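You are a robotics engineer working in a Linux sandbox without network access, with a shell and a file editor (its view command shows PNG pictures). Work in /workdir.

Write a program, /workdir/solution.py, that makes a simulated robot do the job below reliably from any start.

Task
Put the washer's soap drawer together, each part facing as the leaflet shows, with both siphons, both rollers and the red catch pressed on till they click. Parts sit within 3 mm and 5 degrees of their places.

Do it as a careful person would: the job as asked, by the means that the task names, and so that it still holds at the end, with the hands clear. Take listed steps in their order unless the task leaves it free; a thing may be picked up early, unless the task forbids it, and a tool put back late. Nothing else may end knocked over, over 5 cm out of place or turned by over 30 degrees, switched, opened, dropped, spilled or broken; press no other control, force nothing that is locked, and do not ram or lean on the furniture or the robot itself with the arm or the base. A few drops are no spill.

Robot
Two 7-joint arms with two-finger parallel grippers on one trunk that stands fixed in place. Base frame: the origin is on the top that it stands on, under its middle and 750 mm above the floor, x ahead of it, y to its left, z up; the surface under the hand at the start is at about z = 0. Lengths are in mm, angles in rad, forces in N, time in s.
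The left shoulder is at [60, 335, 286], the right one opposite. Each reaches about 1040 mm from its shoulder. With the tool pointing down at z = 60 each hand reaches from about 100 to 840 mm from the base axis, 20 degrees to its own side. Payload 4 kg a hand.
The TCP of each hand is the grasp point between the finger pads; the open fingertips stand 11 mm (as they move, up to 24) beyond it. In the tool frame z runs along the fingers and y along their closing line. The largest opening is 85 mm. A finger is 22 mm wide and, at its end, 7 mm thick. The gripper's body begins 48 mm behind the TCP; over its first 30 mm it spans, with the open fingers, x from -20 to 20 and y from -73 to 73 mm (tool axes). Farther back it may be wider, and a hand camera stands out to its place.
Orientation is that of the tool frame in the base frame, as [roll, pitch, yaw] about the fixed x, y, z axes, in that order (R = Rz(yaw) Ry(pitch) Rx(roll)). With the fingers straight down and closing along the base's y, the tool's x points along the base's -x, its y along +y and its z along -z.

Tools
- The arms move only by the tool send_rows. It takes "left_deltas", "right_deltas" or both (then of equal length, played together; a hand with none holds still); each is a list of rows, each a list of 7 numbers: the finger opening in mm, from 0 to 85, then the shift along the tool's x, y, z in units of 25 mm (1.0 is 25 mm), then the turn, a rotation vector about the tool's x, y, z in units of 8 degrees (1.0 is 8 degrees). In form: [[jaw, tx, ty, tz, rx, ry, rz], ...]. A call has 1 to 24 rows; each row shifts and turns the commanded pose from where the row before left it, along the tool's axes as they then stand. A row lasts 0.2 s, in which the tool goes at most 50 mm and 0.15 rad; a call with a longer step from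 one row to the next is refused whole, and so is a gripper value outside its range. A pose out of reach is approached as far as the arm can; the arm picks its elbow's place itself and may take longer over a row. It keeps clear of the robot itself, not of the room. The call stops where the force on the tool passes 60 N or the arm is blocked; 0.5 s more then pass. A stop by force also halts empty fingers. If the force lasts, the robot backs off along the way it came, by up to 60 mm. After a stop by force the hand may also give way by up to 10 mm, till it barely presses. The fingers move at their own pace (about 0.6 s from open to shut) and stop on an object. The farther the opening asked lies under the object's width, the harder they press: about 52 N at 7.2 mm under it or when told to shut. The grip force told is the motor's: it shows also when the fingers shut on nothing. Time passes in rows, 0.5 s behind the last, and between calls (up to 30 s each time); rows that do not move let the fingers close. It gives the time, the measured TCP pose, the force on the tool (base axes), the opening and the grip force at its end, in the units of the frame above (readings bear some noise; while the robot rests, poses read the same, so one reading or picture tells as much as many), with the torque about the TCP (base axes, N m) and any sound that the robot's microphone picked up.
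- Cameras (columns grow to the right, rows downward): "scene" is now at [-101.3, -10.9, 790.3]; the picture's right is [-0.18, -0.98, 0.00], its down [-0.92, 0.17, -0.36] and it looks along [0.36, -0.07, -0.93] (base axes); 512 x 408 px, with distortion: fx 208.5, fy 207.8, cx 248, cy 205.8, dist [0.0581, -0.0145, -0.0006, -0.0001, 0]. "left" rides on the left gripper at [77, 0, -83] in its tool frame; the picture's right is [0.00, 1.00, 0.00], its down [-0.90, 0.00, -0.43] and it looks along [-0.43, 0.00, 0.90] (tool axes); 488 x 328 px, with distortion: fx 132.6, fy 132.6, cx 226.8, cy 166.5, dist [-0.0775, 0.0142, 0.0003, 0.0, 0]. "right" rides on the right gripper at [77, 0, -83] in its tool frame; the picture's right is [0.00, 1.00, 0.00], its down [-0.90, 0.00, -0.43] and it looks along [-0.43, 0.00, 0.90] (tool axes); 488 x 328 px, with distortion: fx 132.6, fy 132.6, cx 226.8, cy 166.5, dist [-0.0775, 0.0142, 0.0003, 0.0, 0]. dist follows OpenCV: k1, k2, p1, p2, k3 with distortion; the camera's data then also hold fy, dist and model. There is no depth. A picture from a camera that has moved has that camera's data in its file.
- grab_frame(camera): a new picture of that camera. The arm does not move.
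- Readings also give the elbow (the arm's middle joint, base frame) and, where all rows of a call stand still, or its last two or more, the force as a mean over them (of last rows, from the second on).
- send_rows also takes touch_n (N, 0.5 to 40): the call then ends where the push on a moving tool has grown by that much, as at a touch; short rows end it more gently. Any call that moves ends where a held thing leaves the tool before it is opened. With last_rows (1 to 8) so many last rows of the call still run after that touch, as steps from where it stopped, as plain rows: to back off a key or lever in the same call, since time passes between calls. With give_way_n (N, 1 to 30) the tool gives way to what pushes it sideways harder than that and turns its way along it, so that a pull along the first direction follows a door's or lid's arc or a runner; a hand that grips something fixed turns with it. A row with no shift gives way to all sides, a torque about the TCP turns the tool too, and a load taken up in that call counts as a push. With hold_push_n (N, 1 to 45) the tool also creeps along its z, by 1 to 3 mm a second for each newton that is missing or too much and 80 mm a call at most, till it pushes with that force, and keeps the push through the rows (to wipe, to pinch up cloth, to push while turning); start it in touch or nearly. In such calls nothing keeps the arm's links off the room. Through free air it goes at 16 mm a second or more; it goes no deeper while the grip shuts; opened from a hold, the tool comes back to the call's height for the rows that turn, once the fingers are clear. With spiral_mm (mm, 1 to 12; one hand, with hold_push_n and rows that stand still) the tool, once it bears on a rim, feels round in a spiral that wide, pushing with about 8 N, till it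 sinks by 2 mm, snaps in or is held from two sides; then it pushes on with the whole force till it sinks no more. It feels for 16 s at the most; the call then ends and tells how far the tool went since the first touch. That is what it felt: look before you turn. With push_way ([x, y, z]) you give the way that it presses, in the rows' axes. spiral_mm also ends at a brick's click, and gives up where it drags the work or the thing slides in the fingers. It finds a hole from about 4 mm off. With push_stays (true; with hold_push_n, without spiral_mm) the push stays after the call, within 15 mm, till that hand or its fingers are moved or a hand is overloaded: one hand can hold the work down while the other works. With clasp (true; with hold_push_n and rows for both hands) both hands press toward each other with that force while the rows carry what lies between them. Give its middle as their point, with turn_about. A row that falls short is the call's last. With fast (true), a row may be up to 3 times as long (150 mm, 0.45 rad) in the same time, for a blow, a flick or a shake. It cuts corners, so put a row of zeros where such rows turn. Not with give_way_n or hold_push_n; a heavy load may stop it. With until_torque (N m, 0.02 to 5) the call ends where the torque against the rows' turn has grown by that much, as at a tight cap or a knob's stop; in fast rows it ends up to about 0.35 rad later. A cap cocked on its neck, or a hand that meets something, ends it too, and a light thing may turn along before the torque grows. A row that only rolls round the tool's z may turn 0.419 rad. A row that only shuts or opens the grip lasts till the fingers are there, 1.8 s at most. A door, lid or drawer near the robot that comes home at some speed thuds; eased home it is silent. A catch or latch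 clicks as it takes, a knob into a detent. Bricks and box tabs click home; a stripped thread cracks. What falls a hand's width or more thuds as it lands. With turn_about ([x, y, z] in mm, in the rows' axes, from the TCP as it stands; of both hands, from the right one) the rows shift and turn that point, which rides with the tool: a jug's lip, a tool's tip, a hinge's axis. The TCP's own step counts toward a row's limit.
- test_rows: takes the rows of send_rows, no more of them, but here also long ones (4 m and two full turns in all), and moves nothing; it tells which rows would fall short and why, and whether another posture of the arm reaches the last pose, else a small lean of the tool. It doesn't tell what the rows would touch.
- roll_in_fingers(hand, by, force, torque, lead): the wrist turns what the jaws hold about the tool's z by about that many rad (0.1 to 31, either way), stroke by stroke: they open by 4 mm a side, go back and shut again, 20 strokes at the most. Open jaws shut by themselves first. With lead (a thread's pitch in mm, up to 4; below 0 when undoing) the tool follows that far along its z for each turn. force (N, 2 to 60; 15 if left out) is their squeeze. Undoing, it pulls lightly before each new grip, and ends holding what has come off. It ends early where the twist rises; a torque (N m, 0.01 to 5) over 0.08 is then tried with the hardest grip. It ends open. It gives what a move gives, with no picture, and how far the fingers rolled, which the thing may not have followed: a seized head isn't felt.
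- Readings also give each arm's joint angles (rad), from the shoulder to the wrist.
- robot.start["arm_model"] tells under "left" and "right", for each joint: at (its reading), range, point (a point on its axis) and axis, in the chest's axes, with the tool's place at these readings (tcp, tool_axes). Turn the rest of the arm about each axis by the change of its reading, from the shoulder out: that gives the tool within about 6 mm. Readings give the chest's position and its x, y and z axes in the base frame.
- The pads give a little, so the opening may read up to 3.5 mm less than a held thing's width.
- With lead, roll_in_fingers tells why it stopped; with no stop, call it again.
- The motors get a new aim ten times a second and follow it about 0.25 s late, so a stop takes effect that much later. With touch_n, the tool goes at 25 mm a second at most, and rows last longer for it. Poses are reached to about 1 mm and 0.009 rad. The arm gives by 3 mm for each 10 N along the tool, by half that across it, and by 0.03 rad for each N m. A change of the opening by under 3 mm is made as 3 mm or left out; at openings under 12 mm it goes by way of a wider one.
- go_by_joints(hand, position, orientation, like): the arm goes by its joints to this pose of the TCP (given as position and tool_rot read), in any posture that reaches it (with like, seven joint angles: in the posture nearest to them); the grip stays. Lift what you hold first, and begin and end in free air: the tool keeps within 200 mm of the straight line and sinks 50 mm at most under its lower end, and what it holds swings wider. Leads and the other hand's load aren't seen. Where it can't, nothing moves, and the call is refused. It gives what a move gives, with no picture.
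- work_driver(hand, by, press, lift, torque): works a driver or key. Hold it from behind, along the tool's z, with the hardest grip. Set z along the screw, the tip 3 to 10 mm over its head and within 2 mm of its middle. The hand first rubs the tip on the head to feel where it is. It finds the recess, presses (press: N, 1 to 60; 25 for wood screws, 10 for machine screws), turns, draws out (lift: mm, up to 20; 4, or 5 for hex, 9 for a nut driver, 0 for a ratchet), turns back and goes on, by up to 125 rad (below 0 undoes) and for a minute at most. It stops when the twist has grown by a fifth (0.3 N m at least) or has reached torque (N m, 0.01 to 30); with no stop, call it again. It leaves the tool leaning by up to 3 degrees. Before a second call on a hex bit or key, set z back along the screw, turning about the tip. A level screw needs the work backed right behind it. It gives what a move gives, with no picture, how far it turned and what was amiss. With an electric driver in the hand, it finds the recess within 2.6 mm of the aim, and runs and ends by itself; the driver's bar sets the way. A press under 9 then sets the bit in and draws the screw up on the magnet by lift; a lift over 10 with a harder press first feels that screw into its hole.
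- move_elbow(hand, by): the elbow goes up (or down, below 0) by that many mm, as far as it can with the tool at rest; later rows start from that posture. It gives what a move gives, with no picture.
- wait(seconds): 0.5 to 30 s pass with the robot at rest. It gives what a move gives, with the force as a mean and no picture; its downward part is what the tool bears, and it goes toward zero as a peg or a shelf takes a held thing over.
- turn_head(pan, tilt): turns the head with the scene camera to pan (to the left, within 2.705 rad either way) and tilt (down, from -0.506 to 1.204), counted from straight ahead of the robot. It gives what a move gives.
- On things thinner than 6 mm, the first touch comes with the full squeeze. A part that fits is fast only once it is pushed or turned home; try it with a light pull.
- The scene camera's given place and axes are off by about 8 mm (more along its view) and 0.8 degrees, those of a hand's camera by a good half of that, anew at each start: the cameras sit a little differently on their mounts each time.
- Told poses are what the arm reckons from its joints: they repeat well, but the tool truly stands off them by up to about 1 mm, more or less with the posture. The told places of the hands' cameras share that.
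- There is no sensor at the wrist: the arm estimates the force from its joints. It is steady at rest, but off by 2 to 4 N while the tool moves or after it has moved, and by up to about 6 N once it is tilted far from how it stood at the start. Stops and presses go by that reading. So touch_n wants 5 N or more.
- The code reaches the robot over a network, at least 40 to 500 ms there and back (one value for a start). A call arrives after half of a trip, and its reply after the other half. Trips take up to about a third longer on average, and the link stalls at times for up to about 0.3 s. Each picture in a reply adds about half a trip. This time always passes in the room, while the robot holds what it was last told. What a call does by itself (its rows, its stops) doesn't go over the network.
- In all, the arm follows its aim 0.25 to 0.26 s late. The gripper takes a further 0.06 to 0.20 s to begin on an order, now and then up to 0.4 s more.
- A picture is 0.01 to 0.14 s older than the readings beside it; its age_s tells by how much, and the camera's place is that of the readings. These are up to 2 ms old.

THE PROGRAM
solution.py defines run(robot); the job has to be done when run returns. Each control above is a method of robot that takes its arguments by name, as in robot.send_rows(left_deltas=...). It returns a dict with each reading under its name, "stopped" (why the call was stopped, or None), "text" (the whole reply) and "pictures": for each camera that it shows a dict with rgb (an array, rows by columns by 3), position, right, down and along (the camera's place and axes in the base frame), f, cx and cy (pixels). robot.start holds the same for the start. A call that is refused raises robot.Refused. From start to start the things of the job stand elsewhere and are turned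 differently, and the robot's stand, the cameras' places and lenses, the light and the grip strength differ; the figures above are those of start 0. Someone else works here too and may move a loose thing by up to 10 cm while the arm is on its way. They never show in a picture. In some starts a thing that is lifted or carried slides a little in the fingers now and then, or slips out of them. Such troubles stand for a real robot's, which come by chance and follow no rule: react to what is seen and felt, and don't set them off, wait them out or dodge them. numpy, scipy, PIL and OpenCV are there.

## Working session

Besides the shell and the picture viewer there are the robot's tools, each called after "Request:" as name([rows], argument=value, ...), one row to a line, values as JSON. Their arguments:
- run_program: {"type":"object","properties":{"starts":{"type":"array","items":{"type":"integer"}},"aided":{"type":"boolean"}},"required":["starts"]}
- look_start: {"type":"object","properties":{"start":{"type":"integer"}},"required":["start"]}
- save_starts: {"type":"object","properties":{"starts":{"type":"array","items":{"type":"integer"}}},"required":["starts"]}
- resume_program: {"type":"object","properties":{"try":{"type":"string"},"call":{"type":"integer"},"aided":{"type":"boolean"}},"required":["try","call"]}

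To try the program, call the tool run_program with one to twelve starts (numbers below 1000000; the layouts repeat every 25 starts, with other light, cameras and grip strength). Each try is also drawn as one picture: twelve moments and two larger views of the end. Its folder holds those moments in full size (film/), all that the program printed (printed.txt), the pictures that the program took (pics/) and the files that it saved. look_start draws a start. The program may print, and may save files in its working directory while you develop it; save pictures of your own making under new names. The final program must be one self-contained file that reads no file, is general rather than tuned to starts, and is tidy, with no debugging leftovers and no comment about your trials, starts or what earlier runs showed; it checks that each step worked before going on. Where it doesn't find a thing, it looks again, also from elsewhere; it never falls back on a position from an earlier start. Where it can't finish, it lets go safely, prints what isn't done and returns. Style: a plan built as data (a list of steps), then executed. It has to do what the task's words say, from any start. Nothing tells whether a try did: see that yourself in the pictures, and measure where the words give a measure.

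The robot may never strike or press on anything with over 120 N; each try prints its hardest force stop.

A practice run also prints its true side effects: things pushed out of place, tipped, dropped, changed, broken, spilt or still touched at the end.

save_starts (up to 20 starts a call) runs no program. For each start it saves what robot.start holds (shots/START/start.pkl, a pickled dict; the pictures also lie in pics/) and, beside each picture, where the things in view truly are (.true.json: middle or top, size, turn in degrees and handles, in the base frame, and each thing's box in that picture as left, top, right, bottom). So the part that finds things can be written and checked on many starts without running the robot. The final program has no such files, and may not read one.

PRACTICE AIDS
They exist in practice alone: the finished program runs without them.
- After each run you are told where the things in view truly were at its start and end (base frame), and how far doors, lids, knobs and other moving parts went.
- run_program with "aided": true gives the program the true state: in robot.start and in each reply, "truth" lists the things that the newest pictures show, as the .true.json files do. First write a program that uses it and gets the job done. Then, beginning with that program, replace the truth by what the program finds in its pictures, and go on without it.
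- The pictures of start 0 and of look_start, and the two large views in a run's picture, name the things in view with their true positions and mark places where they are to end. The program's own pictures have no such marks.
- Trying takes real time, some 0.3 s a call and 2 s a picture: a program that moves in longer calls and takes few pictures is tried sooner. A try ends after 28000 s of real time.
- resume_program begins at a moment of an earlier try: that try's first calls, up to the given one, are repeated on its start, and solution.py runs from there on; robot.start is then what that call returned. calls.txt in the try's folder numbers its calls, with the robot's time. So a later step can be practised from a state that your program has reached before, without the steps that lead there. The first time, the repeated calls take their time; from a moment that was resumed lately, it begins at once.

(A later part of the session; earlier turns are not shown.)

```bash
cd /workdir && f() { grep -v "MOVED glide roller" runs/013_start$1/printed.txt | grep -A$3 "^$2" | cut -c1-190; }; f 1 "narrow gate" 30; f 1 "right roller" 32 | tail -18; f 4 "narrow gate" 14; f 18 "narrow gate" 28
```

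```text
narrow gate left 0 Hold(width=4, pinch=(0, 0, 67), depth=16, closing=0, cost=0) False
   [212] l J  at [432.8 280.1 184.9] F [-0.2 -1.2  1.1] w 12.0 g 0.0 
   [214] l   at [433.3 280.1 127.9] F [-1.2 -1.2  3. ] w 17.9 g 0.0 
 seen [429.45 275.6    4.5  -99.95   0.  ] 0.6708860759493671
   [214] l   at [429.6 275.7 109. ] F [-1.6 -2.2  2.9] w 17.9 g 0.1 
 seen [ 428.39  273.47    4.5  -100.25    0.  ] 0.6344827586206897
   [216] l  {'touch_n': 8} at [428.  273.5  87.3] F [-1.1 -1.1  2.5] w 12.9 g 0.0 
   [217] l   at [428.5 273.4  87.3] F [-1.  -1.4  1.9] w 3.9 g 45.9 
   [218] l   at [428.2 273.4 113. ] F [-3.1 -1.5 -1.8] w 3.9 g 45.6 
   ~~[218.3] in hand narrow gate [ 7.53 -0.51 46.02] tilt 0 at [429. 281.  67.]
   [220] l   at [428.6 273.5 185.2] F [-1.6 -2.7 -1.5] w 3.9 g 46.0 
   [223] l J  at [253.7 -88.9 185. ] F [-0.2 -0.2  2.5] w 3.9 g 45.9 
   [224] l   at [254.3 -88.1 150.1] F [-0.9 -1.3  1. ] w 3.9 g 45.8 
 body [ 308.16 -124.71    0.07  164.59    0.02] 0.9725085910652921 [-0.14  0.45 -0.   -0.   -0.    0.06]
 held 0.84 [ 0.96  1.17  0.   -0.   -0.   -0.  ]
   [225] l   at [254.2 -89.  146.1] F [-0.7 -1.3  1.9] w 3.9 g 45.6 
 miss [ 0.02 -0.1  -0.22 -0.11  0.13  0.24]
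   [226] l  {'touch_n': 7} at [254.3 -89.2 143.2] F [-1.6 -0.8  2.3] w 3.9 g 45.7 ['stopped in row 3 (left hand): TOUCH']
 height 56.316282299799866
   [243] l  {'hold_push_n': 10.0, 'spiral_mm': 2.5} at [254.4 -91.5 142.7] F [1.8 1.2 8. ] w 3.9 g 45.9 ['the left tool went since the first touch: [0.1, -2.1, -0.4]']
 height after spiral 55.816282299799866
   [245] l   at [254.4 -91.4 142.7] F [-0.5 -0.3  0.2] w 12.0 g 0.1 
   ~~[245.1] in hand narrow gate [-9.05 -1.73 64.62] tilt 59 at [247. -87.  78.]
   [246] l   at [252.6 -90.6 168.5] F [-0.4 -1.3 -0.6] w 12.0 g 0.1 
 RESULT narrow gate [] [(array([ 7.49, -0.1 , 36.42, -0.01,  0.01, -0.59]), [37.0, 119.0])]
   [247] l   at [253.5 -90.5 185.4] F [-2.9 -1.2 -0.4] w 12.0 g 0.0 
left roller right 10 Hold(width=24, pinch=(0, 0, 8.2), depth=11.6, closing=0, cost=0) False
   [255] r J  at [ 265.2 -406.3  185. ] F [-0.6 -0.8  1.1] w 19.6 g 0.0 
   [256] r   at [ 266.6 -405.6  111.1] F [-1.6 -1.  -0.1] w 37.5 g 0.1 
 seen [ 264.45 -403.13    4.     27.      0.  ] 0.9615384615384616
   [257] r   at [ 265.8 -406.3   49.1] F [-0.6 -0.1  1.4] w 37.5 g 0.1 
   [339] l J  at [ 207.3 -233.3  185. ] F [-1.7 -1.6  0.8] w 23.2 g 50.0 
   [340] l   at [ 207.8 -232.7  155.4] F [-1.4  0.1  2.2] w 23.2 g 49.8 ['left hand out of reach, approached as far as the arm can: row 2 (row 2: the arm would meet the other arm']
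 body [ 312.61 -123.02    0.07  163.37    0.02] 0.9232456140350878 [-4.36 -3.12 -0.01 -0.   -0.   -1.2 ]
 held 0.9298245614035088 [-1.26 -0.18 -0.   -0.   -0.   -0.  ]
   [341] l   at [ 207.7 -232.7  155. ] F [-1.5  0.   1.8] w 23.2 g 50.5 ['left hand out of reach, approached as far as the arm can: row 1 (row 1: the arm would meet the other arm']
   [342] l   at [ 207.8 -232.7  155.1] F [-1.5 -0.1  1.9] w 23.2 g 50.0 ['left hand out of reach, approached as far as the arm can: row 1 (row 1: the arm would meet the other arm']
   [343] l   at [ 207.7 -232.7  155.1] F [-1.5 -0.2  1.7] w 23.2 g 49.5 ['left hand out of reach, approached as far as the arm can: row 1 (row 1: the arm would meet the other arm']
 miss [  7.4   -1.12 -66.4    0.47   0.07  -1.46]
   [343] l  {'touch_n': 7} at [ 207.7 -232.4  154. ] F [-1.6 -0.1  1.8] w 23.2 g 50.3 ['left hand out of reach, approached as far as the arm can: row 1 (row 1: the arm would meet the other a
 height 80.07741080690079
   [357] l  {'hold_push_n': 10.0, 'spiral_mm': 2.5} at [ 207.8 -232.8  143. ] F [-0.7 -2.1  1.3] w 23.2 g 49.9 ['left hand out of reach, approached as far as the arm can: row 1, 2, 3, 4, 5, 
 height after spiral 69.07741080690079
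   [357] l  {'hold_push_n': 39.92} at [ 207.8 -232.8  143. ] F [-0.7 -2.1  1.3] w 23.2 g 50.1 ["left hand out of reach, approached as far as the arm can: row 1 (row 1: the arm would meet the
 height after press 69.07741080690079
   [358] l   at [ 207.8 -232.8  142.9] F [-0.8 -2.1  1.4] w 32.0 g 0.2 
   [360] l   at [ 207.3 -232.6  172.2] F [-2.5 -0.6  0.1] w 32.0 g 0.1 
   [361] l   at [ 207.3 -232.6  172.6] F [-2.7  0.2  0.5] w 0.0 g 37.9 
   [362] l   at [ 212.9 -219.    91.1] F [-2.9 -1.8  0.9] w 0.0 g 38.0 
narrow gate left 0 Hold(width=4, pinch=(0, 0, 67), depth=16, closing=0, cost=0) False
   [309] l J  at [403.1 244.7 184.8] F [-0.2 -1.4  0.2] w 12.0 g 0.0 
   [311] l   at [402.6 243.5 127.8] F [ 0.  -0.4  0.3] w 17.9 g 0.0 
 seen [ 402.78  245.05    4.5  -100.15    0.  ] 0.7878787878787878
   [312] l   at [402.5 245.  108.8] F [ 0.  -0.8  0.2] w 17.9 g 0.0 
 seen [402.73 244.96   4.5  -99.75   0.  ] 0.6136363636363636
   [315] l  {'touch_n': 8} at [402.6 245.1  87.3] F [ 0.9 -0.3  1.8] w 12.7 g 0.0 
   [316] l   at [402.6 245.1  87.6] F [ 1.2 -0.8  1.2] w 3.9 g 50.8 
   ~~[316.4] MOVED soap drawer insert tray [297. 226.  10.] -105.0 -> [298. 214.  10.] -99.0 tilt 0; tool [402.6 245.1  87.6]
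   [318] l   at [402.  245.4 113.1] F [ 0.7  0.  -2.3] w 3.9 g 51.0 
   ~~[318.1] in hand narrow gate [-1.24  0.27 46.1 ] tilt 0 at [402. 244.  67.]
   [320] l   at [402.8 245.1 185.4] F [ 0.3 -0.1 -2.2] w 0.0 g 44.1 ['stopped in row 3 (left hand): the held thing left the tool']
   ~~[319.8] in hand narrow gate [  7.12  -1.24 146.38] tilt 69 at [403. 252.  39.]
TROUBLE narrow gate Trouble('lost')
   [322] l   at [402.8 245.1 185.4] F [ 0.3 -0.3 -2.2] w 40.0 g 0.1 
narrow gate left 0 Hold(width=4, pinch=(0, 0, 67), depth=16, closing=0, cost=0) False
   [233] l J  at [382.6 279.1 185.2] F [ 0.4 -0.2 -1.8] w 12.0 g 0.0 
   [234] l   at [383.7 278.6 126.7] F [-0.9  1.6 -0.5] w 18.0 g 0.2 
 seen [383.37 276.19   4.5  -89.29   0.  ] 0.7121212121212122
   [235] l   at [383.6 276.5 109.7] F [ 1.1  0.9 -0.9] w 18.0 g 0.1 
 seen [383.04 276.25   4.5  -88.74   0.  ] 0.7878787878787878
   [237] l  {'touch_n': 8} at [382.8 276.6  87.4] F [ 1.4  0.2 -0.4] w 12.8 g 0.2 
   [239] l   at [382.7 276.6  87.4] F [ 1.2  0.2 -0.6] w 4.0 g 33.8 
   ~~[238.8] MOVED soap drawer insert tray [284. 237.  10.] -92.0 -> [286. 233.  10.] -89.0 tilt 0; tool [382.7 276.6  87.4]
   [240] l   at [382.9 276.8 112.1] F [-0.8  0.1 -1.3] w 4.0 g 33.8 
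   ~~[240.3] in hand narrow gate [ 2.29 -0.1  46.1 ] tilt 0 at [383. 279.  66.]
   [242] l   at [382.7 276.8 185.3] F [ 0.   0.9 -2.5] w 4.0 g 34.0 
   [246] l J  at [ 190.4 -140.4  184.5] F [ 1.3  1.5 -0.9] w 4.0 g 33.7 
   [247] l   at [ 191.4 -139.3  150.8] F [-1.2  1.3 -2.4] w 4.0 g 33.5 
 body [ 233.07  -91.27    0.04 -112.57    0.01] 0.92573402417962 [-0.08  0.31 -0.01  0.    0.    0.04]
 held 0.8541666666666666 [ 0.79 -0.59 -0.   -0.    0.   -0.  ]
   [248] l   at [ 191.2 -139.8  146.3] F [-1.1  1.5 -2. ] w 4.0 g 34.0 
   ~~[248.0] in hand narrow gate [ 2.26  0.8  48.31] tilt 0 at [ 193. -138.   98.]
 miss [ 0.25  0.01 -0.36 -0.    0.23  0.3 ]
   [249] l  {'touch_n': 7} at [ 191.7 -140.8  145.4] F [-1.4  2.1 -1.4] w 4.0 g 33.9 ['stopped in row 3 (left hand): TOUCH']
 height 58.45559964173222
   [256] l  {'hold_push_n': 10.0, 'spiral_mm': 2.5} at [ 188.9 -142.1   89.5] F [-0.3  0.6  0.4] w 4.0 g 33.3 ['the left tool went since the first touch: [-2.2, -1.2, -55.9]', 'stopped in ro
 height after spiral 2.555599641732215
   [258] l   at [ 188.9 -142.1   89.3] F [-0.3  0.4 -0.1] w 12.0 g 0.0 
   [259] l   at [ 188.8 -142.2  120.2] F [ 1.  -0.2 -3.4] w 12.0 g 0.2 
 RESULT narrow gate [] [(array([ 0.03, -1.07,  0.46,  0.01,  0.  , -0.43]), [4.0, 79.0])]
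   [260] l   at [ 188.5 -141.7  184.7] F [ 0.7  0.8 -1.2] w 12.0 g 0.0 
left roller left 0 Hold(width=24, pinch=(0, 0, 8.2), depth=11.6, closing=0, cost=0) False
   [264] r J  at [ 253.3 -380.8  340.5] F [-0.6 -0.1 -0.1] w 19.9 g 0.1 
```

```bash
cd /workdir && ls && wc -l s_*.py dbg.py && cat s_kin.py s_shape.py
```

```text
body0.pkl
body1.pkl
dbg.py
dev.py
g1.py
he24.pkl
k1.py
k2.py
k3.py
lib0.py
m_body.py
m_body2.py
m_body3.py
m_parts.py
m_trim.py
m_trim2.py
main.py
meas.py
mk.sh
ov.py
pics
runs
s_arm.py
s_bench.py
s_job.py
s_kin.py
s_parts.py
s_see.py
s_shape.py
shots
solution.py
start0
t1.py
tab.py
tools.py
v
  134 s_arm.py
  207 s_bench.py
  149 s_job.py
  133 s_kin.py
   70 s_parts.py
  133 s_see.py
  150 s_shape.py
   56 dbg.py
 1032 total
import functools
import itertools
from dataclasses import dataclass, field

import cv2
import numpy as np
from scipy import ndimage
from scipy.spatial.transform import Rotation

HANDS = ("left", "right")
UP = np.array([0.0, 0.0, 1.0])


# ---------------------------------------------------------------- geometry

def frame(place=(0, 0, 0), turn=None):
    """A 4x4 pose from a position and a rotation matrix."""
    pose = np.eye(4)
    pose[:3, 3] = place
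    if turn is not None:
        pose[:3, :3] = turn
    return pose


def turned(axis, degrees):
    return frame(turn=Rotation.from_euler(axis, degrees, degrees=True).as_matrix())


def flat(x, y, z, yaw):
    return frame((x, y, z)) @ turned("z", yaw)


def nudge(change):
    """The pose of a shift (mm) and a rotation vector (degrees)."""
    return frame(change[:3], cv2.Rodrigues(np.radians(np.asarray(change[3:], float)))[0])


def apart(a, b):
    """Shift and rotation vector that lead from pose a to pose b, in a's axes."""
    step = inv(a) @ b
    return np.r_[step[:3, 3], Rotation.from_matrix(step[:3, :3]).as_rotvec(degrees=True)]


def inv(pose):
    return frame(-pose[:3, :3].T @ pose[:3, 3], pose[:3, :3].T)


def carry(pose, points):
    return points @ pose[:3, :3].T + pose[:3, 3]


def raised(pose, height):
    return frame((0, 0, height)) @ pose


def yaw_of(pose):
    return np.degrees(np.arctan2(pose[1, 0], pose[0, 0]))


def lean_of(pose):
    return np.degrees(np.arccos(np.clip(pose[2, 2], -1, 1)))


def unit(vectors):
    return vectors / (np.linalg.norm(vectors, axis=-1, keepdims=True) + 1e-12)


POINTING_DOWN = turned("y", 180)


# ---------------------------------------------------------------- arm kinematics

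class Chain:
    """Forward and inverse kinematics of one arm, for many postures at once."""

    def __init__(self, model, chest):
        self.at = np.array(model["at"])
        self.limits = np.array(model["range"])
        self.points = carry(chest, np.array(model["point"]))
        self.axes = unit(np.array(model["axis"])) @ chest[:3, :3].T
        self.tool = chest @ frame(model["tcp"], Rotation.from_matrix(np.array(model["tool_axes"]).T).as_matrix())
        self.cross = np.array([np.cross(np.eye(3), axis) for axis in self.axes])

    def forward(self, joints):
        """Tool poses, joint places and joint axes for an array of postures."""
        change = np.atleast_2d(joints) - self.at
        turn = np.tile(np.eye(3), (len(change), 1, 1))
        shift = np.zeros((len(change), 3))
        points, axes = [], []
        for j, cross in enumerate(self.cross):
            points.append(turn @ self.points[j] + shift)
            axes.append(turn @ self.axes[j])
            angle = change[:, j, None, None]
            turn = turn @ (np.eye(3) + np.sin(angle) * cross + (1 - np.cos(angle)) * (cross @ cross))
            shift = points[-1] - turn @ self.points[j]
        tools = np.tile(np.eye(4), (len(change), 1, 1))
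        tools[:, :3, :3] = turn @ self.tool[:3, :3]
        tools[:, :3, 3] = turn @ self.tool[:3, 3] + shift
        return tools, np.stack(points, 1), np.stack(axes, 1)

    def inverse(self, tools, swivel=0.0):
        """Elbow-up postures for tool poses, with the third joint at `swivel`; NaN where there is none."""
        tools = np.asarray(tools).reshape(-1, 4, 4)
        straight = self.forward(np.zeros(7))
        corner = straight[1][0]
        upper, fore, hand = corner[3, 2] - corner[1, 2], corner[5, 2] - corner[3, 2], straight[0][0, 2, 3] - corner[5, 2]
        sense = straight[2][0, 0, 2]
        reach = tools[:, :3, 3] - hand * tools[:, :3, 2] - corner[1]
        span = np.linalg.norm(reach, axis=1)
        bend = np.arccos(np.clip((span ** 2 - upper ** 2 - fore ** 2) / (2 * upper * fore), -0.95, 0.995))
        azimuth = np.arctan2(reach[:, 1], reach[:, 0])
        joints = np.zeros((len(tools), 7))
        joints[:, 0] = sense * azimuth
        joints[:, 1] = np.arccos(reach[:, 2] / span) - np.arctan2(fore * np.sin(bend), upper + fore * np.cos(bend))
        joints[:, 3] = bend
        joints[:, 5] = np.pi - joints[:, 1] - bend
        joints[:, 6] = sense * (np.arctan2(tools[:, 1, 0], tools[:, 0, 0]) - azimuth)
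        free = [0, 1, 3, 4, 5, 6]
        for k in range(14):
            joints[:, 2] = np.asarray(swivel) * min(1.0, k / 4)
            now, points, axes = self.forward(joints)
            miss = np.c_[(tools[:, :3, 3] - now[:, :3, 3]) / 300,
                         0.5 * np.cross(now[:, :3, :3], tools[:, :3, :3], axis=1).sum(2)]
            slopes = np.concatenate([np.cross(axes, now[:, None, :3, 3] - points) / 300, axes], 2)[:, free]
            normal = slopes @ slopes.transpose(0, 2, 1) + 1e-4 * np.eye(6)
            joints[:, free] += np.clip(np.linalg.solve(normal, slopes @ miss[..., None])[..., 0], -0.4, 0.4)
        joints = (joints + np.pi) % (2 * np.pi) - np.pi
        joints[np.abs(miss).max(1) > 2e-3] = np.nan
        return joints

    def slack(self, joints):
        """How far (rad) each posture stays from the nearest end of a joint's range."""
        return np.nan_to_num(np.minimum(joints - self.limits[:, 0], self.limits[:, 1] - joints).min(-1), nan=-9)


# ---------------------------------------------------------------- shapes

class Shape:
    """A rigid thing made of boxes (x0, x1, y0, y1, z0, z1) and upright rods (x, y, radius, z0, z1).

    Walls are boxes whose top is lighter than their sides; bores are circles (x, y, radius, z, facing).
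    """

    def __init__(self, boxes=(), rods=(), walls=(), bores=(), spacing=3.0):
        blocks = np.array([*walls, *boxes], float).reshape(-1, 3, 2)
        self.low, self.high = blocks.min(2), blocks.max(2)
        self.rods = np.array(rods, float).reshape(-1, 5)
        self.spacing = spacing
        rows = [row for k in range(len(blocks)) for row in self._box_edges(k, k < len(walls))]
        for x, y, radius, z0, z1 in self.rods:
            rows += self._ring(x, y, radius, z0, -1, z1 - z0) + self._ring(x, y, radius, z1, 1, z1 - z0)
        rows = np.array(rows)
        point, side, cap = rows[:, :3], 0.2 * rows[:, 6:9], 0.2 * rows[:, 9:12]
        buried = np.any([self.gap(point + step) < 0 for step in (side + cap, side - cap, cap - side)], 0)
        holes = [row for x, y, radius, z, facing in bores for row in self._ring(x, y, radius, z, facing, 99)]
        self.edges = np.array([*rows[~buried], *holes])
        self.points = self.edges[:, :3]
        self.middle = (self.points.min(0) + self.points.max(0)) / 2
        self.radius = np.linalg.norm(self.points - self.middle, axis=1).max()

    def _box_edges(self, k, light_top):
        """Rows of: point, direction, the two faces' normals, those faces' widths, light-top flag."""
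        low, size, axes = self.low[k], self.high[k] - self.low[k], np.eye(3)
        for along, u, v in ((0, 1, 2), (1, 0, 2), (2, 0, 1)):
            count = max(1, round(size[along] / self.spacing))
            for a, b, i in np.ndindex(2, 2, count):
                point = low + size * ((i + 0.5) / count * axes[along] + a * axes[u] + b * axes[v])
                yield np.r_[point, axes[along], (2 * a - 1) * axes[u], (2 * b - 1) * axes[v],
                            size[v], size[u], light_top and v == 2 and b]

    def _ring(self, x, y, radius, z, facing, height):
        angles = np.linspace(0, 2 * np.pi, max(8, round(9 * radius / self.spacing)), endpoint=False)
        return [np.r_[x + radius * c, y + radius * s, z, -s, c, 0, c, s, 0, 0, 0, facing, height, 2 * radius, 0]
                for c, s in zip(np.cos(angles), np.sin(angles))]

    def gap(self, points):
        """Distance of points from the surface, below 0 inside."""
        points = points[..., None, :]
        over = np.maximum(self.low - points, points - self.high)
        x, y, radius, z0, z1 = self.rods.T
        rod = np.stack([np.hypot(points[..., 0] - x, points[..., 1] - y) - radius,
                        np.maximum(z0 - points[..., 2], points[..., 2] - z1)], -1)
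        gaps = [np.linalg.norm(np.maximum(part, 0), axis=-1) + np.minimum(part.max(-1), 0) for part in (over, rod)]
        return np.concatenate(gaps, -1).min(-1)

    def hides(self, points, eye, grow=-0.1):
        """Whether the shape lies between each point and the eye."""
        ray = eye - points
        ray = np.where(np.abs(ray) < 1e-6, 1e-6, ray)
        enter, leave = np.zeros((len(points), 1)), np.ones((len(points), 1))
        for axis in range(3):
            a = (self.low[:, axis] - grow - points[:, axis, None]) / ray[:, axis, None]
            b = (self.high[:, axis] + grow - points[:, axis, None]) / ray[:, axis, None]
            enter, leave = np.maximum(enter, np.minimum(a, b)), np.minimum(leave, np.maximum(a, b))
        hidden = (leave > enter).any(1)
        for x, y, radius, z0, z1 in self.rods:
            offset = points[:, :2] - (x, y)
            square, half = (ray[:, :2] ** 2).sum(1), (offset * ray[:, :2]).sum(1)
            root = np.sqrt(np.maximum(half ** 2 - square * ((offset ** 2).sum(1) - (radius + grow) ** 2), 0))
            a, b = (z0 - grow - points[:, 2]) / ray[:, 2], (z1 + grow - points[:, 2]) / ray[:, 2]
            enter = np.maximum(np.maximum((-half - root) / square, np.minimum(a, b)), 0)
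            hidden |= np.minimum(np.minimum((root - half) / square, np.maximum(a, b)), 1) > enter
        return hidden

    def outline(self, eye, focal):
        """Edge points that show from the eye: places, directions, outward normals and kinds.

        The kind is 1 on a contour, 0 on a crease, and 2 more at the light top of a wall.
        """
        edges = self.edges
        ray = eye - self.points
        scale = focal / (ray ** 2).sum(1)
        side, cap = (ray * edges[:, 6:9]).sum(1), (ray * edges[:, 9:12]).sum(1)
        side_px, cap_px = side * scale * edges[:, 12], cap * scale * edges[:, 13]
        contour = (side > 0) != (cap > 0)
        crease = (side_px > 3) & (cap_px > np.where(edges[:, 14] > 0, 1.2, 3))
        keep = contour | crease
        outward = np.where((side > 0)[:, None] & contour[:, None], edges[:, 9:12], edges[:, 6:9])
        rows = [np.c_[edges[:, :6], outward, contour + 2 * edges[:, 14]][keep]]
        for x, y, radius, z0, z1 in self.rods:
            toward = eye[:2] - (x, y)
            if np.hypot(*toward) > 1.2 * radius:
                heights = np.arange(z0 + 1, z1, self.spacing / 1.5)
                for sign in (1, -1):
                    angle = np.arctan2(toward[1], toward[0]) + sign * np.arccos(radius / np.hypot(*toward))
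                    c, s = np.cos(angle), np.sin(angle)
                    rows.append(np.array([[x + radius * c, y + radius * s, z, 0, 0, 1, c, s, 0, 1] for z in heights]))
        rows = np.concatenate(rows)
        rows = rows[~self.hides(rows[:, :3], eye)]
        return rows[:, :3], rows[:, 3:6], rows[:, 6:9], rows[:, 9].astype(int)


def fence(x0, x1, y0, y1, thick, z0, z1):
    return [(x0, x0 + thick, y0, y1, z0, z1), (x1 - thick, x1, y0, y1, z0, z1),
            (x0, x1, y0, y0 + thick, z0, z1), (x0, x1, y1 - thick, y1, z0, z1)]


def gate_shape(width):
    return Shape([(-width / 2, width / 2, -2, 2, 0, 55), (-13, 13, -2, 2, 55, 75)])


def tip_reach(opening):
    """How far the fingertips stand beyond the TCP."""
    return 24 - 13 * (opening / 85) ** 2.5


@functools.lru_cache(maxsize=None)
def hand_shape(opening):
    """Fingers, links, gripper body and camera in the tool frame, for a whole number of mm of opening."""
    half, tip = opening / 2, tip_reach(opening)
    finger = [(11, half, half + 7, 37.5, 0), (8, half + 7, half + 14, 42, 14), (14, half, half + 22, 58, 37),
              (20, max(4, half - 14), half + 20, 90, 52), (12, half + 14, half + 36, 80, 42)]
    boxes = [(-wide, wide, side * inner, side * outer, tip - back, tip - front)
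             for wide, inner, outer, back, front in finger for side in (1, -1)]
    boxes += [(-20, 20, -64 - opening / 9, 64 + opening / 9, -78, -48), (-38, 38, -42, 42, -150, -78)]
    return Shape(boxes, spacing=8)


CAMERA_HOUSING = Shape([(45, 100, -50, 50, -120, -66)], spacing=20)
TRUNK = Shape(rods=[(0, 0, 48, 0, 60), (0, 0, 42, 60, 900)], spacing=25)
ARM_BASES = Shape(rods=[(60, 330, 50, 0, 340), (60, -330, 50, 0, 340)], spacing=25)

# The drawer's frame: origin under the middle of its box, y toward the rear, where the rollers go.
BODY = Shape(
    walls=[*fence(-90, 90, -110, 110, 3, 0, 60), (-22, -19, -110, 110, 0, 60), (33, 36, -110, 110, 0, 60),
           (-19, 33, -1.5, 1.5, 0, 60), *fence(-15.8, 15.8, 113.1, 132.8, 2.1, 0, 60)],
    boxes=[(-90, 90, -110, 110, 0, 4), (-80, -56, 110, 140, 0, 46), (56, 80, 110, 140, 0, 46),
           (-78, -58, -132, -110, 0, 10), (58, 78, -132, -110, 0, 10)],
    rods=[(7, 54.25, 6, 3, 35), (7, -54.25, 4.7, 3, 35), (-68, 127, 3, 46, 57.5), (68, 127, 3, 46, 57.5),
          (-68, -122, 4, 10, 49), (68, -122, 4, 10, 49)],
    spacing=5)
SIPHON = Shape(rods=[(0, 0, 9.4, 0, 40)])
COVER = Shape([(-25.5, 25.5, -52, -43.2, 0, 4), (-25.5, 25.5, -20.2, 52, 0, 4), (-25.5, -15.9, -52, 52, 0, 4),
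               (15.9, 25.5, -52, 52, 0, 4), (-5.8, 5.8, -12.8, 12.8, 4, 20)])
WIDE_GATE, NARROW_GATE = gate_shape(64), gate_shape(50)
ROLLER = Shape(rods=[(0, 0, 12, 0, 14)], bores=[(0, 0, 3.3, 14, 1), (0, 0, 3.3, 0, -1)], spacing=2.5)
CATCH = Shape([(-12, 12, -6, 6, 0, 30), (-9.2, 9.2, -21.6, -6, 25.5, 29.5)], spacing=2)
PANEL = Shape([(-105, 105, -28.7, -11.3, 0, 74)], [(x, 0, 8, 9, 50.3) for x in (-68, 68)],
              bores=[(x, 0, 4.3, 50.3, 1) for x in (-68, 68)], spacing=4)
TRAY = Shape([(-100, 100, -130, 130, 0, 4), *fence(-100, 100, -130, 130, 3, 0, 12)], spacing=6)
LEAFLET = Shape([(-210, 210, -3, 0, 0, 328)], spacing=10)
LEAFLET_LEAN = turned("x", -36)
WALL_BEHIND_LEAFLET = 195
```

```bash
cd /workdir && cat s_see.py s_parts.py s_arm.py
```

```text
# ---------------------------------------------------------------- pictures and edge fitting

class Lens:
    """What is learnt about one hand camera: how it sits on its mount, and what it shows as white."""

    def __init__(self):
        self.mount = np.zeros(6)
        self.white = np.array([1.16, 1.0, 0.82])


class View:
    """One picture of a hand camera, with the hand's state at that time."""

    def __init__(self, picture, lens, tool, opening):
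        self.rgb = np.asarray(picture["rgb"], np.float32)
        axes = np.stack([picture["right"], picture["down"], picture["along"]], 1)
        self.told = frame(picture["position"], Rotation.from_matrix(axes).as_matrix())
        self.focal = np.array([picture["f"], picture.get("fy", picture["f"])])
        self.centre = np.array([picture["cx"], picture["cy"]])
        self.dist = np.array(picture.get("dist", np.zeros(5)), float)
        self.lens, self.tool, self.opening = lens, tool, opening

    @property
    def pose(self):
        return self.told @ nudge(self.lens.mount)

    def pixels(self, points):
        """Pixel places of points given in the camera's frame."""
        depth = np.maximum(points[..., 2], 1e-3)
        x, y = np.clip(points[..., 0] / depth, -3, 3), np.clip(points[..., 1] / depth, -3, 3)
        k1, k2, p1, p2, k3 = self.dist
        r2 = x * x + y * y
        radial = 1 + r2 * (k1 + r2 * (k2 + r2 * k3))
        bent = np.stack([x * radial + 2 * p1 * x * y + p2 * (r2 + 2 * x * x),
                         y * radial + p1 * (r2 + 2 * y * y) + 2 * p2 * x * y], -1)
        return bent * self.focal + self.centre

    def within(self, pixels, border=4):
        return ((pixels > border) & (pixels < np.array(self.rgb.shape[1::-1]) - 1 - border)).all(-1)

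    def blockers(self, others=()):
        return [(hand_shape(round(self.opening)), self.tool), *others]

    def trace(self, shape, pose, others=()):
        """The shape's visible edge points: camera-frame places, pixels, pixel normals, slopes and kinds.

        A slope tells how many pixels the edge moves outward as its point moves by 1 mm along each camera axis.
        """
        camera = self.pose
        points, along, outward, kinds = shape.outline((inv(pose) @ camera)[:3, 3], self.focal[0])
        to_camera = inv(camera) @ pose
        seen = carry(to_camera, points)
        pixels = self.pixels(seen)
        keep = self.within(pixels) & (seen[:, 2] > 20) & (carry(pose, points)[:, 2] > -1.5)
        for other, place in self.blockers(others):
            local = inv(place)
            keep[keep] = ~other.hides(carry(local @ pose, points[keep]), (local @ camera)[:3, 3], 0.8)
        seen, pixels, turn = seen[keep], pixels[keep], to_camera[:3, :3]
        along, outward = along[keep] @ turn.T, outward[keep] @ turn.T
        across = unit(np.cross(seen, along))
        across *= np.where((across * outward).sum(1) < 0, -1, 1)[:, None]
        tangent = unit(self.pixels(seen + 0.1 * along) - pixels)
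        normals = tangent[:, ::-1] * (1, -1)
        gain = ((self.pixels(seen + 0.1 * across) - pixels) * normals).sum(1) / 0.1
        return seen, pixels, normals * np.sign(gain)[:, None], across * np.abs(gain)[:, None], kinds[keep]

    def sample(self, image, pixels, mode=cv2.INTER_LINEAR):
        return cv2.remap(image, pixels.astype(np.float32), None, mode, borderMode=cv2.BORDER_REPLICATE)

    def edges_near(self, pixels, normals, light_inside, window):
        """Offset (px, outward) and contrast of the likeliest edge within the window round each point."""
        step = 0.25 if window < 3 else 0.5
        lag = round(1 / step)
        offsets = np.arange(-window - 1, window + 1.01, step)
        line = pixels[:, None] + offsets[:, None] * normals[:, None]
        aside = (normals[:, ::-1] * (1, -1))[:, None]
        profile = sum(self.sample(self.rgb, line + k * aside, cv2.INTER_CUBIC) for k in (-1.2, 0, 1.2)) / 3
        change = profile[:, lag:] - profile[:, :-lag]
        offsets = offsets[:-lag] + 0.5
        size = np.sqrt((change ** 2).sum(2))
        peaks = (size[:, 1:-1] >= size[:, :-2]) & (size[:, 1:-1] > size[:, 2:])
        peaks &= ~light_inside[:, None] | (change[:, 1:-1].sum(2) < 0)
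        contrast = size / np.sqrt(profile.mean((1, 2)) + 10)[:, None]
        merit = peaks * np.minimum(contrast[:, 1:-1], 4) * np.exp(-0.5 * (offsets[1:-1] / (0.6 * window)) ** 2)
        rows, best = np.arange(len(pixels)), merit.argmax(1) + 1
        before, top, after = (size[rows, best + k] for k in (-1, 0, 1))
        fine = 0.5 * step * (before - after) / np.minimum(before - 2 * top + after, -1e-6)
        found = merit.max(1) > 0
        return np.where(found, offsets[best] + fine, 0), found * contrast[rows, best]


FREE = np.array([20.0, 20, 20, 20, 20, 20])
STANDING = np.array([20.0, 20, 0.05, 0.02, 0.02, 20])
MOUNT_SPREAD = np.array([5.0, 5, 5, 0.5, 0.5, 0.5])
WIDE, NARROW = (8, 6, 5, 4, 3, 2, 1.5, 1.5), (3, 2, 1.5, 1.5)


def fit(shape, pose, views, spread, windows=NARROW, others=(), pivot=None, calibrate=False):
    """Moves a shape till its edges lie on those in the pictures; gives the pose and the share that matches.

    `spread` tells how far (mm, degrees) it may be off along and about the axes of `pivot`.
    With `calibrate`, the mount of the views' camera is fitted too.
    """
    pivot = pose @ frame(shape.middle) if pivot is None else pivot
    start, change, support = inv(pivot) @ pose, np.zeros(6), 0.0
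    lens = views[0].lens
    spread = np.r_[spread, MOUNT_SPREAD if calibrate else np.full(6, 1e-4)]
    for window in windows:
        normal = np.diag(1 / spread ** 2)
        pull = -normal @ np.r_[change, lens.mount * calibrate]
        matched = count = 0
        for view in views:
            seen, pixels, normals, slopes, kinds = view.trace(shape, pose, others)
            if len(seen) < 4:
                continue
            offsets, contrast = view.edges_near(pixels, normals, kinds > 1, window)
            weights = np.clip(contrast / 0.5 - 0.8, 0, 1) / (1 + (offsets / (0.3 * window)) ** 2)
            to_pivot = inv(pivot @ nudge(change)) @ view.pose
            local = slopes @ to_pivot[:3, :3].T
            rows = np.c_[local, np.radians(np.cross(carry(to_pivot, seen), local)),
                         -slopes, -np.radians(np.cross(seen, slopes))]
            normal += (rows * weights[:, None]).T @ rows
            pull += rows.T @ (weights * offsets)
            matched += ((contrast > 0.55) & (np.abs(offsets) < 0.8)).sum()
            count += len(seen)
        step = np.linalg.solve(normal, pull)
        change = change + step[:6]
        if calibrate:
            lens.mount = lens.mount + step[6:]
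        pose, support = pivot @ nudge(change) @ start, matched / max(count, 12)
    return pose, support


# ---------------------------------------------------------------- the parts and the plan

@dataclass(eq=False)
class Thing:
    """Something on the table; `pose` is None till it has been seen."""
    name: str
    shape: Shape
    pose: np.ndarray = None


@dataclass(frozen=True)
class Hold:
    """Where the pads take a part, in the part's frame."""
    width: float
    pinch: tuple        # the middle of the stretch between the pads
    depth: float        # the height of that stretch
    closing: float      # the closing line's turn from the part's y
    cost: float = 0

    def grasp(self, tilt):
        """The tool's pose on the part, leaning by `tilt` about the closing line."""
        lean = np.radians(tilt)
        beyond = (self.depth / 2 - 11 * abs(np.sin(lean))) / np.cos(lean)
        return (frame(self.pinch) @ turned("z", self.closing) @ turned("y", -tilt) @ POINTING_DOWN
                @ frame((0, 0, beyond - tip_reach(self.width))))


@dataclass(frozen=True)
class Kind:
    """How one sort of part is held and put in."""
    holds: tuple
    alike: tuple        # the turns about its z that leave the part the same
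    entry: float        # how far above its seat it first meets the drawer
    clicks: bool


ROUND = tuple(range(0, 360, 15))
SIPHONS = Kind((Hold(18.8, (0, 0, 30), 20, 0),), ROUND, 27, True)
COVERS = Kind(tuple(Hold(11.7, (0, 0, 13.5), 13, turn) for turn in (90, 270)), (0,), 8, False)
GATES = Kind((Hold(4, (0, 0, 67), 16, 0),), (0, 180), 56, False)
ROLLERS = Kind((Hold(24, (0, 0, 8.2), 11.6, 0),), ROUND, 11.5, True)
CATCHES = Kind(tuple(Hold(24, (0, 0, 24), 12, turn) for turn in (90, 270)), (0,), 15, True)
PANELS = Kind(tuple(Hold(17.8, (x, -20, 62), 24, turn, abs(x) / 10) for x in (0, -42, 42) for turn in (0, 180)),
              (0,), 39, False)


@dataclass(frozen=True)
class Step:
    """One part, and its seat in the drawer's frame."""
    name: str
    colour: str
    shape: Shape
    kind: Kind
    seat: tuple


PLAN = [
    Step("softener siphon", "blue", SIPHON, SIPHONS, (7, 54.25, 8)),
    Step("bleach siphon", "yellow", SIPHON, SIPHONS, (7, -54.25, 8)),
    Step("softener cover", "blue", COVER, COVERS, (7, 54.25, 52)),
    Step("bleach cover", "yellow", COVER, COVERS, (7, -54.25, 52)),
    Step("wide gate", "green", WIDE_GATE, GATES, (-54.5, 30, 4)),
    Step("narrow gate", "dark", NARROW_GATE, GATES, (61.5, -20, 4)),
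    Step("left roller", "black", ROLLER, ROLLERS, (-68, 127, 46)),
    Step("right roller", "black", ROLLER, ROLLERS, (68, 127, 46)),
    Step("release catch", "red", CATCH, CATCHES, (0, 123, 45)),
    Step("front panel", "white", PANEL, PANELS, (0, -122, 1)),
]


# ---------------------------------------------------------------- one arm

class Trouble(Exception):
    """Something didn't go as planned."""


class Arm:
    """One arm's readings, moves and camera."""

    def __init__(self, robot, name, readings):
        self.robot, self.name, self.readings = robot, name, readings
        chest = frame(readings["chest position"], np.array(readings["chest axes"]).T)
        self.chain = Chain(readings["arm_model"][name], chest)
        self.shoulder = self.chain.forward(np.zeros(7))[1][0, 1]
        self.lens = Lens()
        self.aim, self.jaw = self.tool, 85.0
        self.sounds = []
        self.load = None
        self.grasp = None

    def read(self, key):
        return np.array(self.readings[f"{self.name}_{key}"], float)

    @property
    def tool(self):
        return frame(self.read("position"), Rotation.from_euler("xyz", self.read("tool_rot")).as_matrix())

    @property
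    def joints(self):
        return self.read("joint angles")

    @property
    def opening(self):
        return float(self.read("width"))

    def call(self, control, **arguments):
        reply = control(**arguments)
        self.readings.update(reply)
        self.sounds += [line for line in reply["text"].splitlines() if line.startswith("heard")]
        return reply

    def send(self, rows, **options):
        reply = self.call(self.robot.send_rows, **{f"{self.name}_deltas": rows}, **options)
        if reply["stopped"] or "hold_push_n" in options:
            self.aim = self.tool
        return reply

    def still(self, count=1):
        return [[self.jaw, 0, 0, 0, 0, 0, 0]] * count

    def grip(self, opening):
        self.jaw = float(opening)
        return self.send(self.still())

    def glide(self, goal, pace=30.0, **options):
        """Moves the tool in a straight line, by at most `pace` mm a row; tells whether it was stopped."""
        off = apart(self.aim, self.tool)
        step = apart(self.aim @ nudge(off * (0.5 if np.linalg.norm(off[:3]) < 3 else 1)), goal)
        count = int(max(1, np.ceil(np.linalg.norm(step[:3]) / pace), np.ceil(np.linalg.norm(step[3:]) / 6)))
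        turn = Rotation.from_rotvec(np.outer(np.arange(count), step[3:] / count), degrees=True)
        rows = [[self.jaw, *map(float, shift / 25), *map(float, step[3:] / count / 8)]
                for shift in turn.inv().apply(step[:3] / count)]
        self.aim = goal
        return any(self.send(rows[first:first + 24], **options)["stopped"] for first in range(0, count, 24))

    def settle(self, goal, within=0.45):
        """Goes to a pose nearby, and trims it by the readings."""
        for _ in range(3):
            miss = apart(self.tool, goal)
            if np.abs(miss[:3]).max() < within and np.abs(miss[3:]).max() < 0.7 * within:
                break
            self.glide(goal)

    def bear_down(self, force, **options):
        """Pushes straight down with that force for a moment."""
        self.send(self.still(8), hold_push_n=float(force), push_way=(-self.tool[2, :3]).tolist(), **options)

    def swing(self, joints):
        """Goes to a posture joint by joint, in halves where the robot won't do it in one."""
        goal = self.chain.forward(joints)[0][0]
        try:
            reply = self.call(self.robot.go_by_joints, hand=self.name, position=goal[:3, 3].tolist(),
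                              orientation=Rotation.from_matrix(goal[:3, :3]).as_euler("xyz").tolist(),
                              like=joints.tolist())
        except self.robot.Refused as refusal:
            if np.abs(joints - self.joints).max() < 0.5:
                raise Trouble(f"the {self.name} arm can't get there ({refusal})")
            self.swing((self.joints + joints) / 2)
            return self.swing(joints)
        self.aim = self.tool
        if reply["stopped"]:
            raise Trouble(reply["stopped"])

    def look(self):
        picture = self.robot.grab_frame(camera=self.name)["pictures"][self.name]
        return View(picture, self.lens, self.tool, self.opening)

    def balls(self, joints, opening=None):
        """Centres (for each posture) and radii of balls that enclose the arm, its hand and its load."""
        tools, corners, _ = self.chain.forward(joints)
        half = (self.opening if opening is None else opening) / 2
        pairs = [(0, half + 2, 11, 13), (0, half + 12, -22, 22), (0, 41 + half / 4, -62, 25), (73, 25, -93, 38)]
        hand = [(x, side * y, z, radius) for side in (1, -1) for x, y, z, radius in pairs]
        hand += [(0, 0, z, 46) for z in (-110, -175, -240, -310)]
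        if self.load:
            points = carry(inv(self.grasp), self.load.shape.points)
            hand += [(*point, 6) for point in points[::max(1, len(points) // 30)]]
        hand = np.array(hand)
        centres = [hand[:, :3] @ tools[:, :3, :3].transpose(0, 2, 1) + tools[:, None, :3, 3]]
        share = np.array([0.25, 0.5, 0.75, 1])[:, None]
        centres += [corners[:, None, a] * (1 - share) + corners[:, None, b] * share for a, b in ((1, 3), (3, 5))]
        return np.concatenate(centres, 1), np.r_[hand[:, 3], np.full(8, 52)]


# ---------------------------------------------------------------- keeping clear

def clearance(shape, pose, others):
    """The least distance between a shape and others, up to 30 mm."""
    least = min(30.0, carry(pose, shape.points)[:, 2].min())
    for other, place in others:
        step = inv(place) @ pose
        for a, b, into in ((shape, other, step), (other, shape, inv(step))):
            points = carry(into, a.points)
            near = ((points > b.points.min(0) - least) & (points < b.points.max(0) + least)).all(1)
            least = min(least, b.gap(points[near]).min(initial=least))
            if least <= 0:
                return least
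    return least


def hand_clearance(tool, opening, others):
    return min(clearance(hand_shape(round(opening)), tool, others), clearance(CAMERA_HOUSING, tool, others))
```

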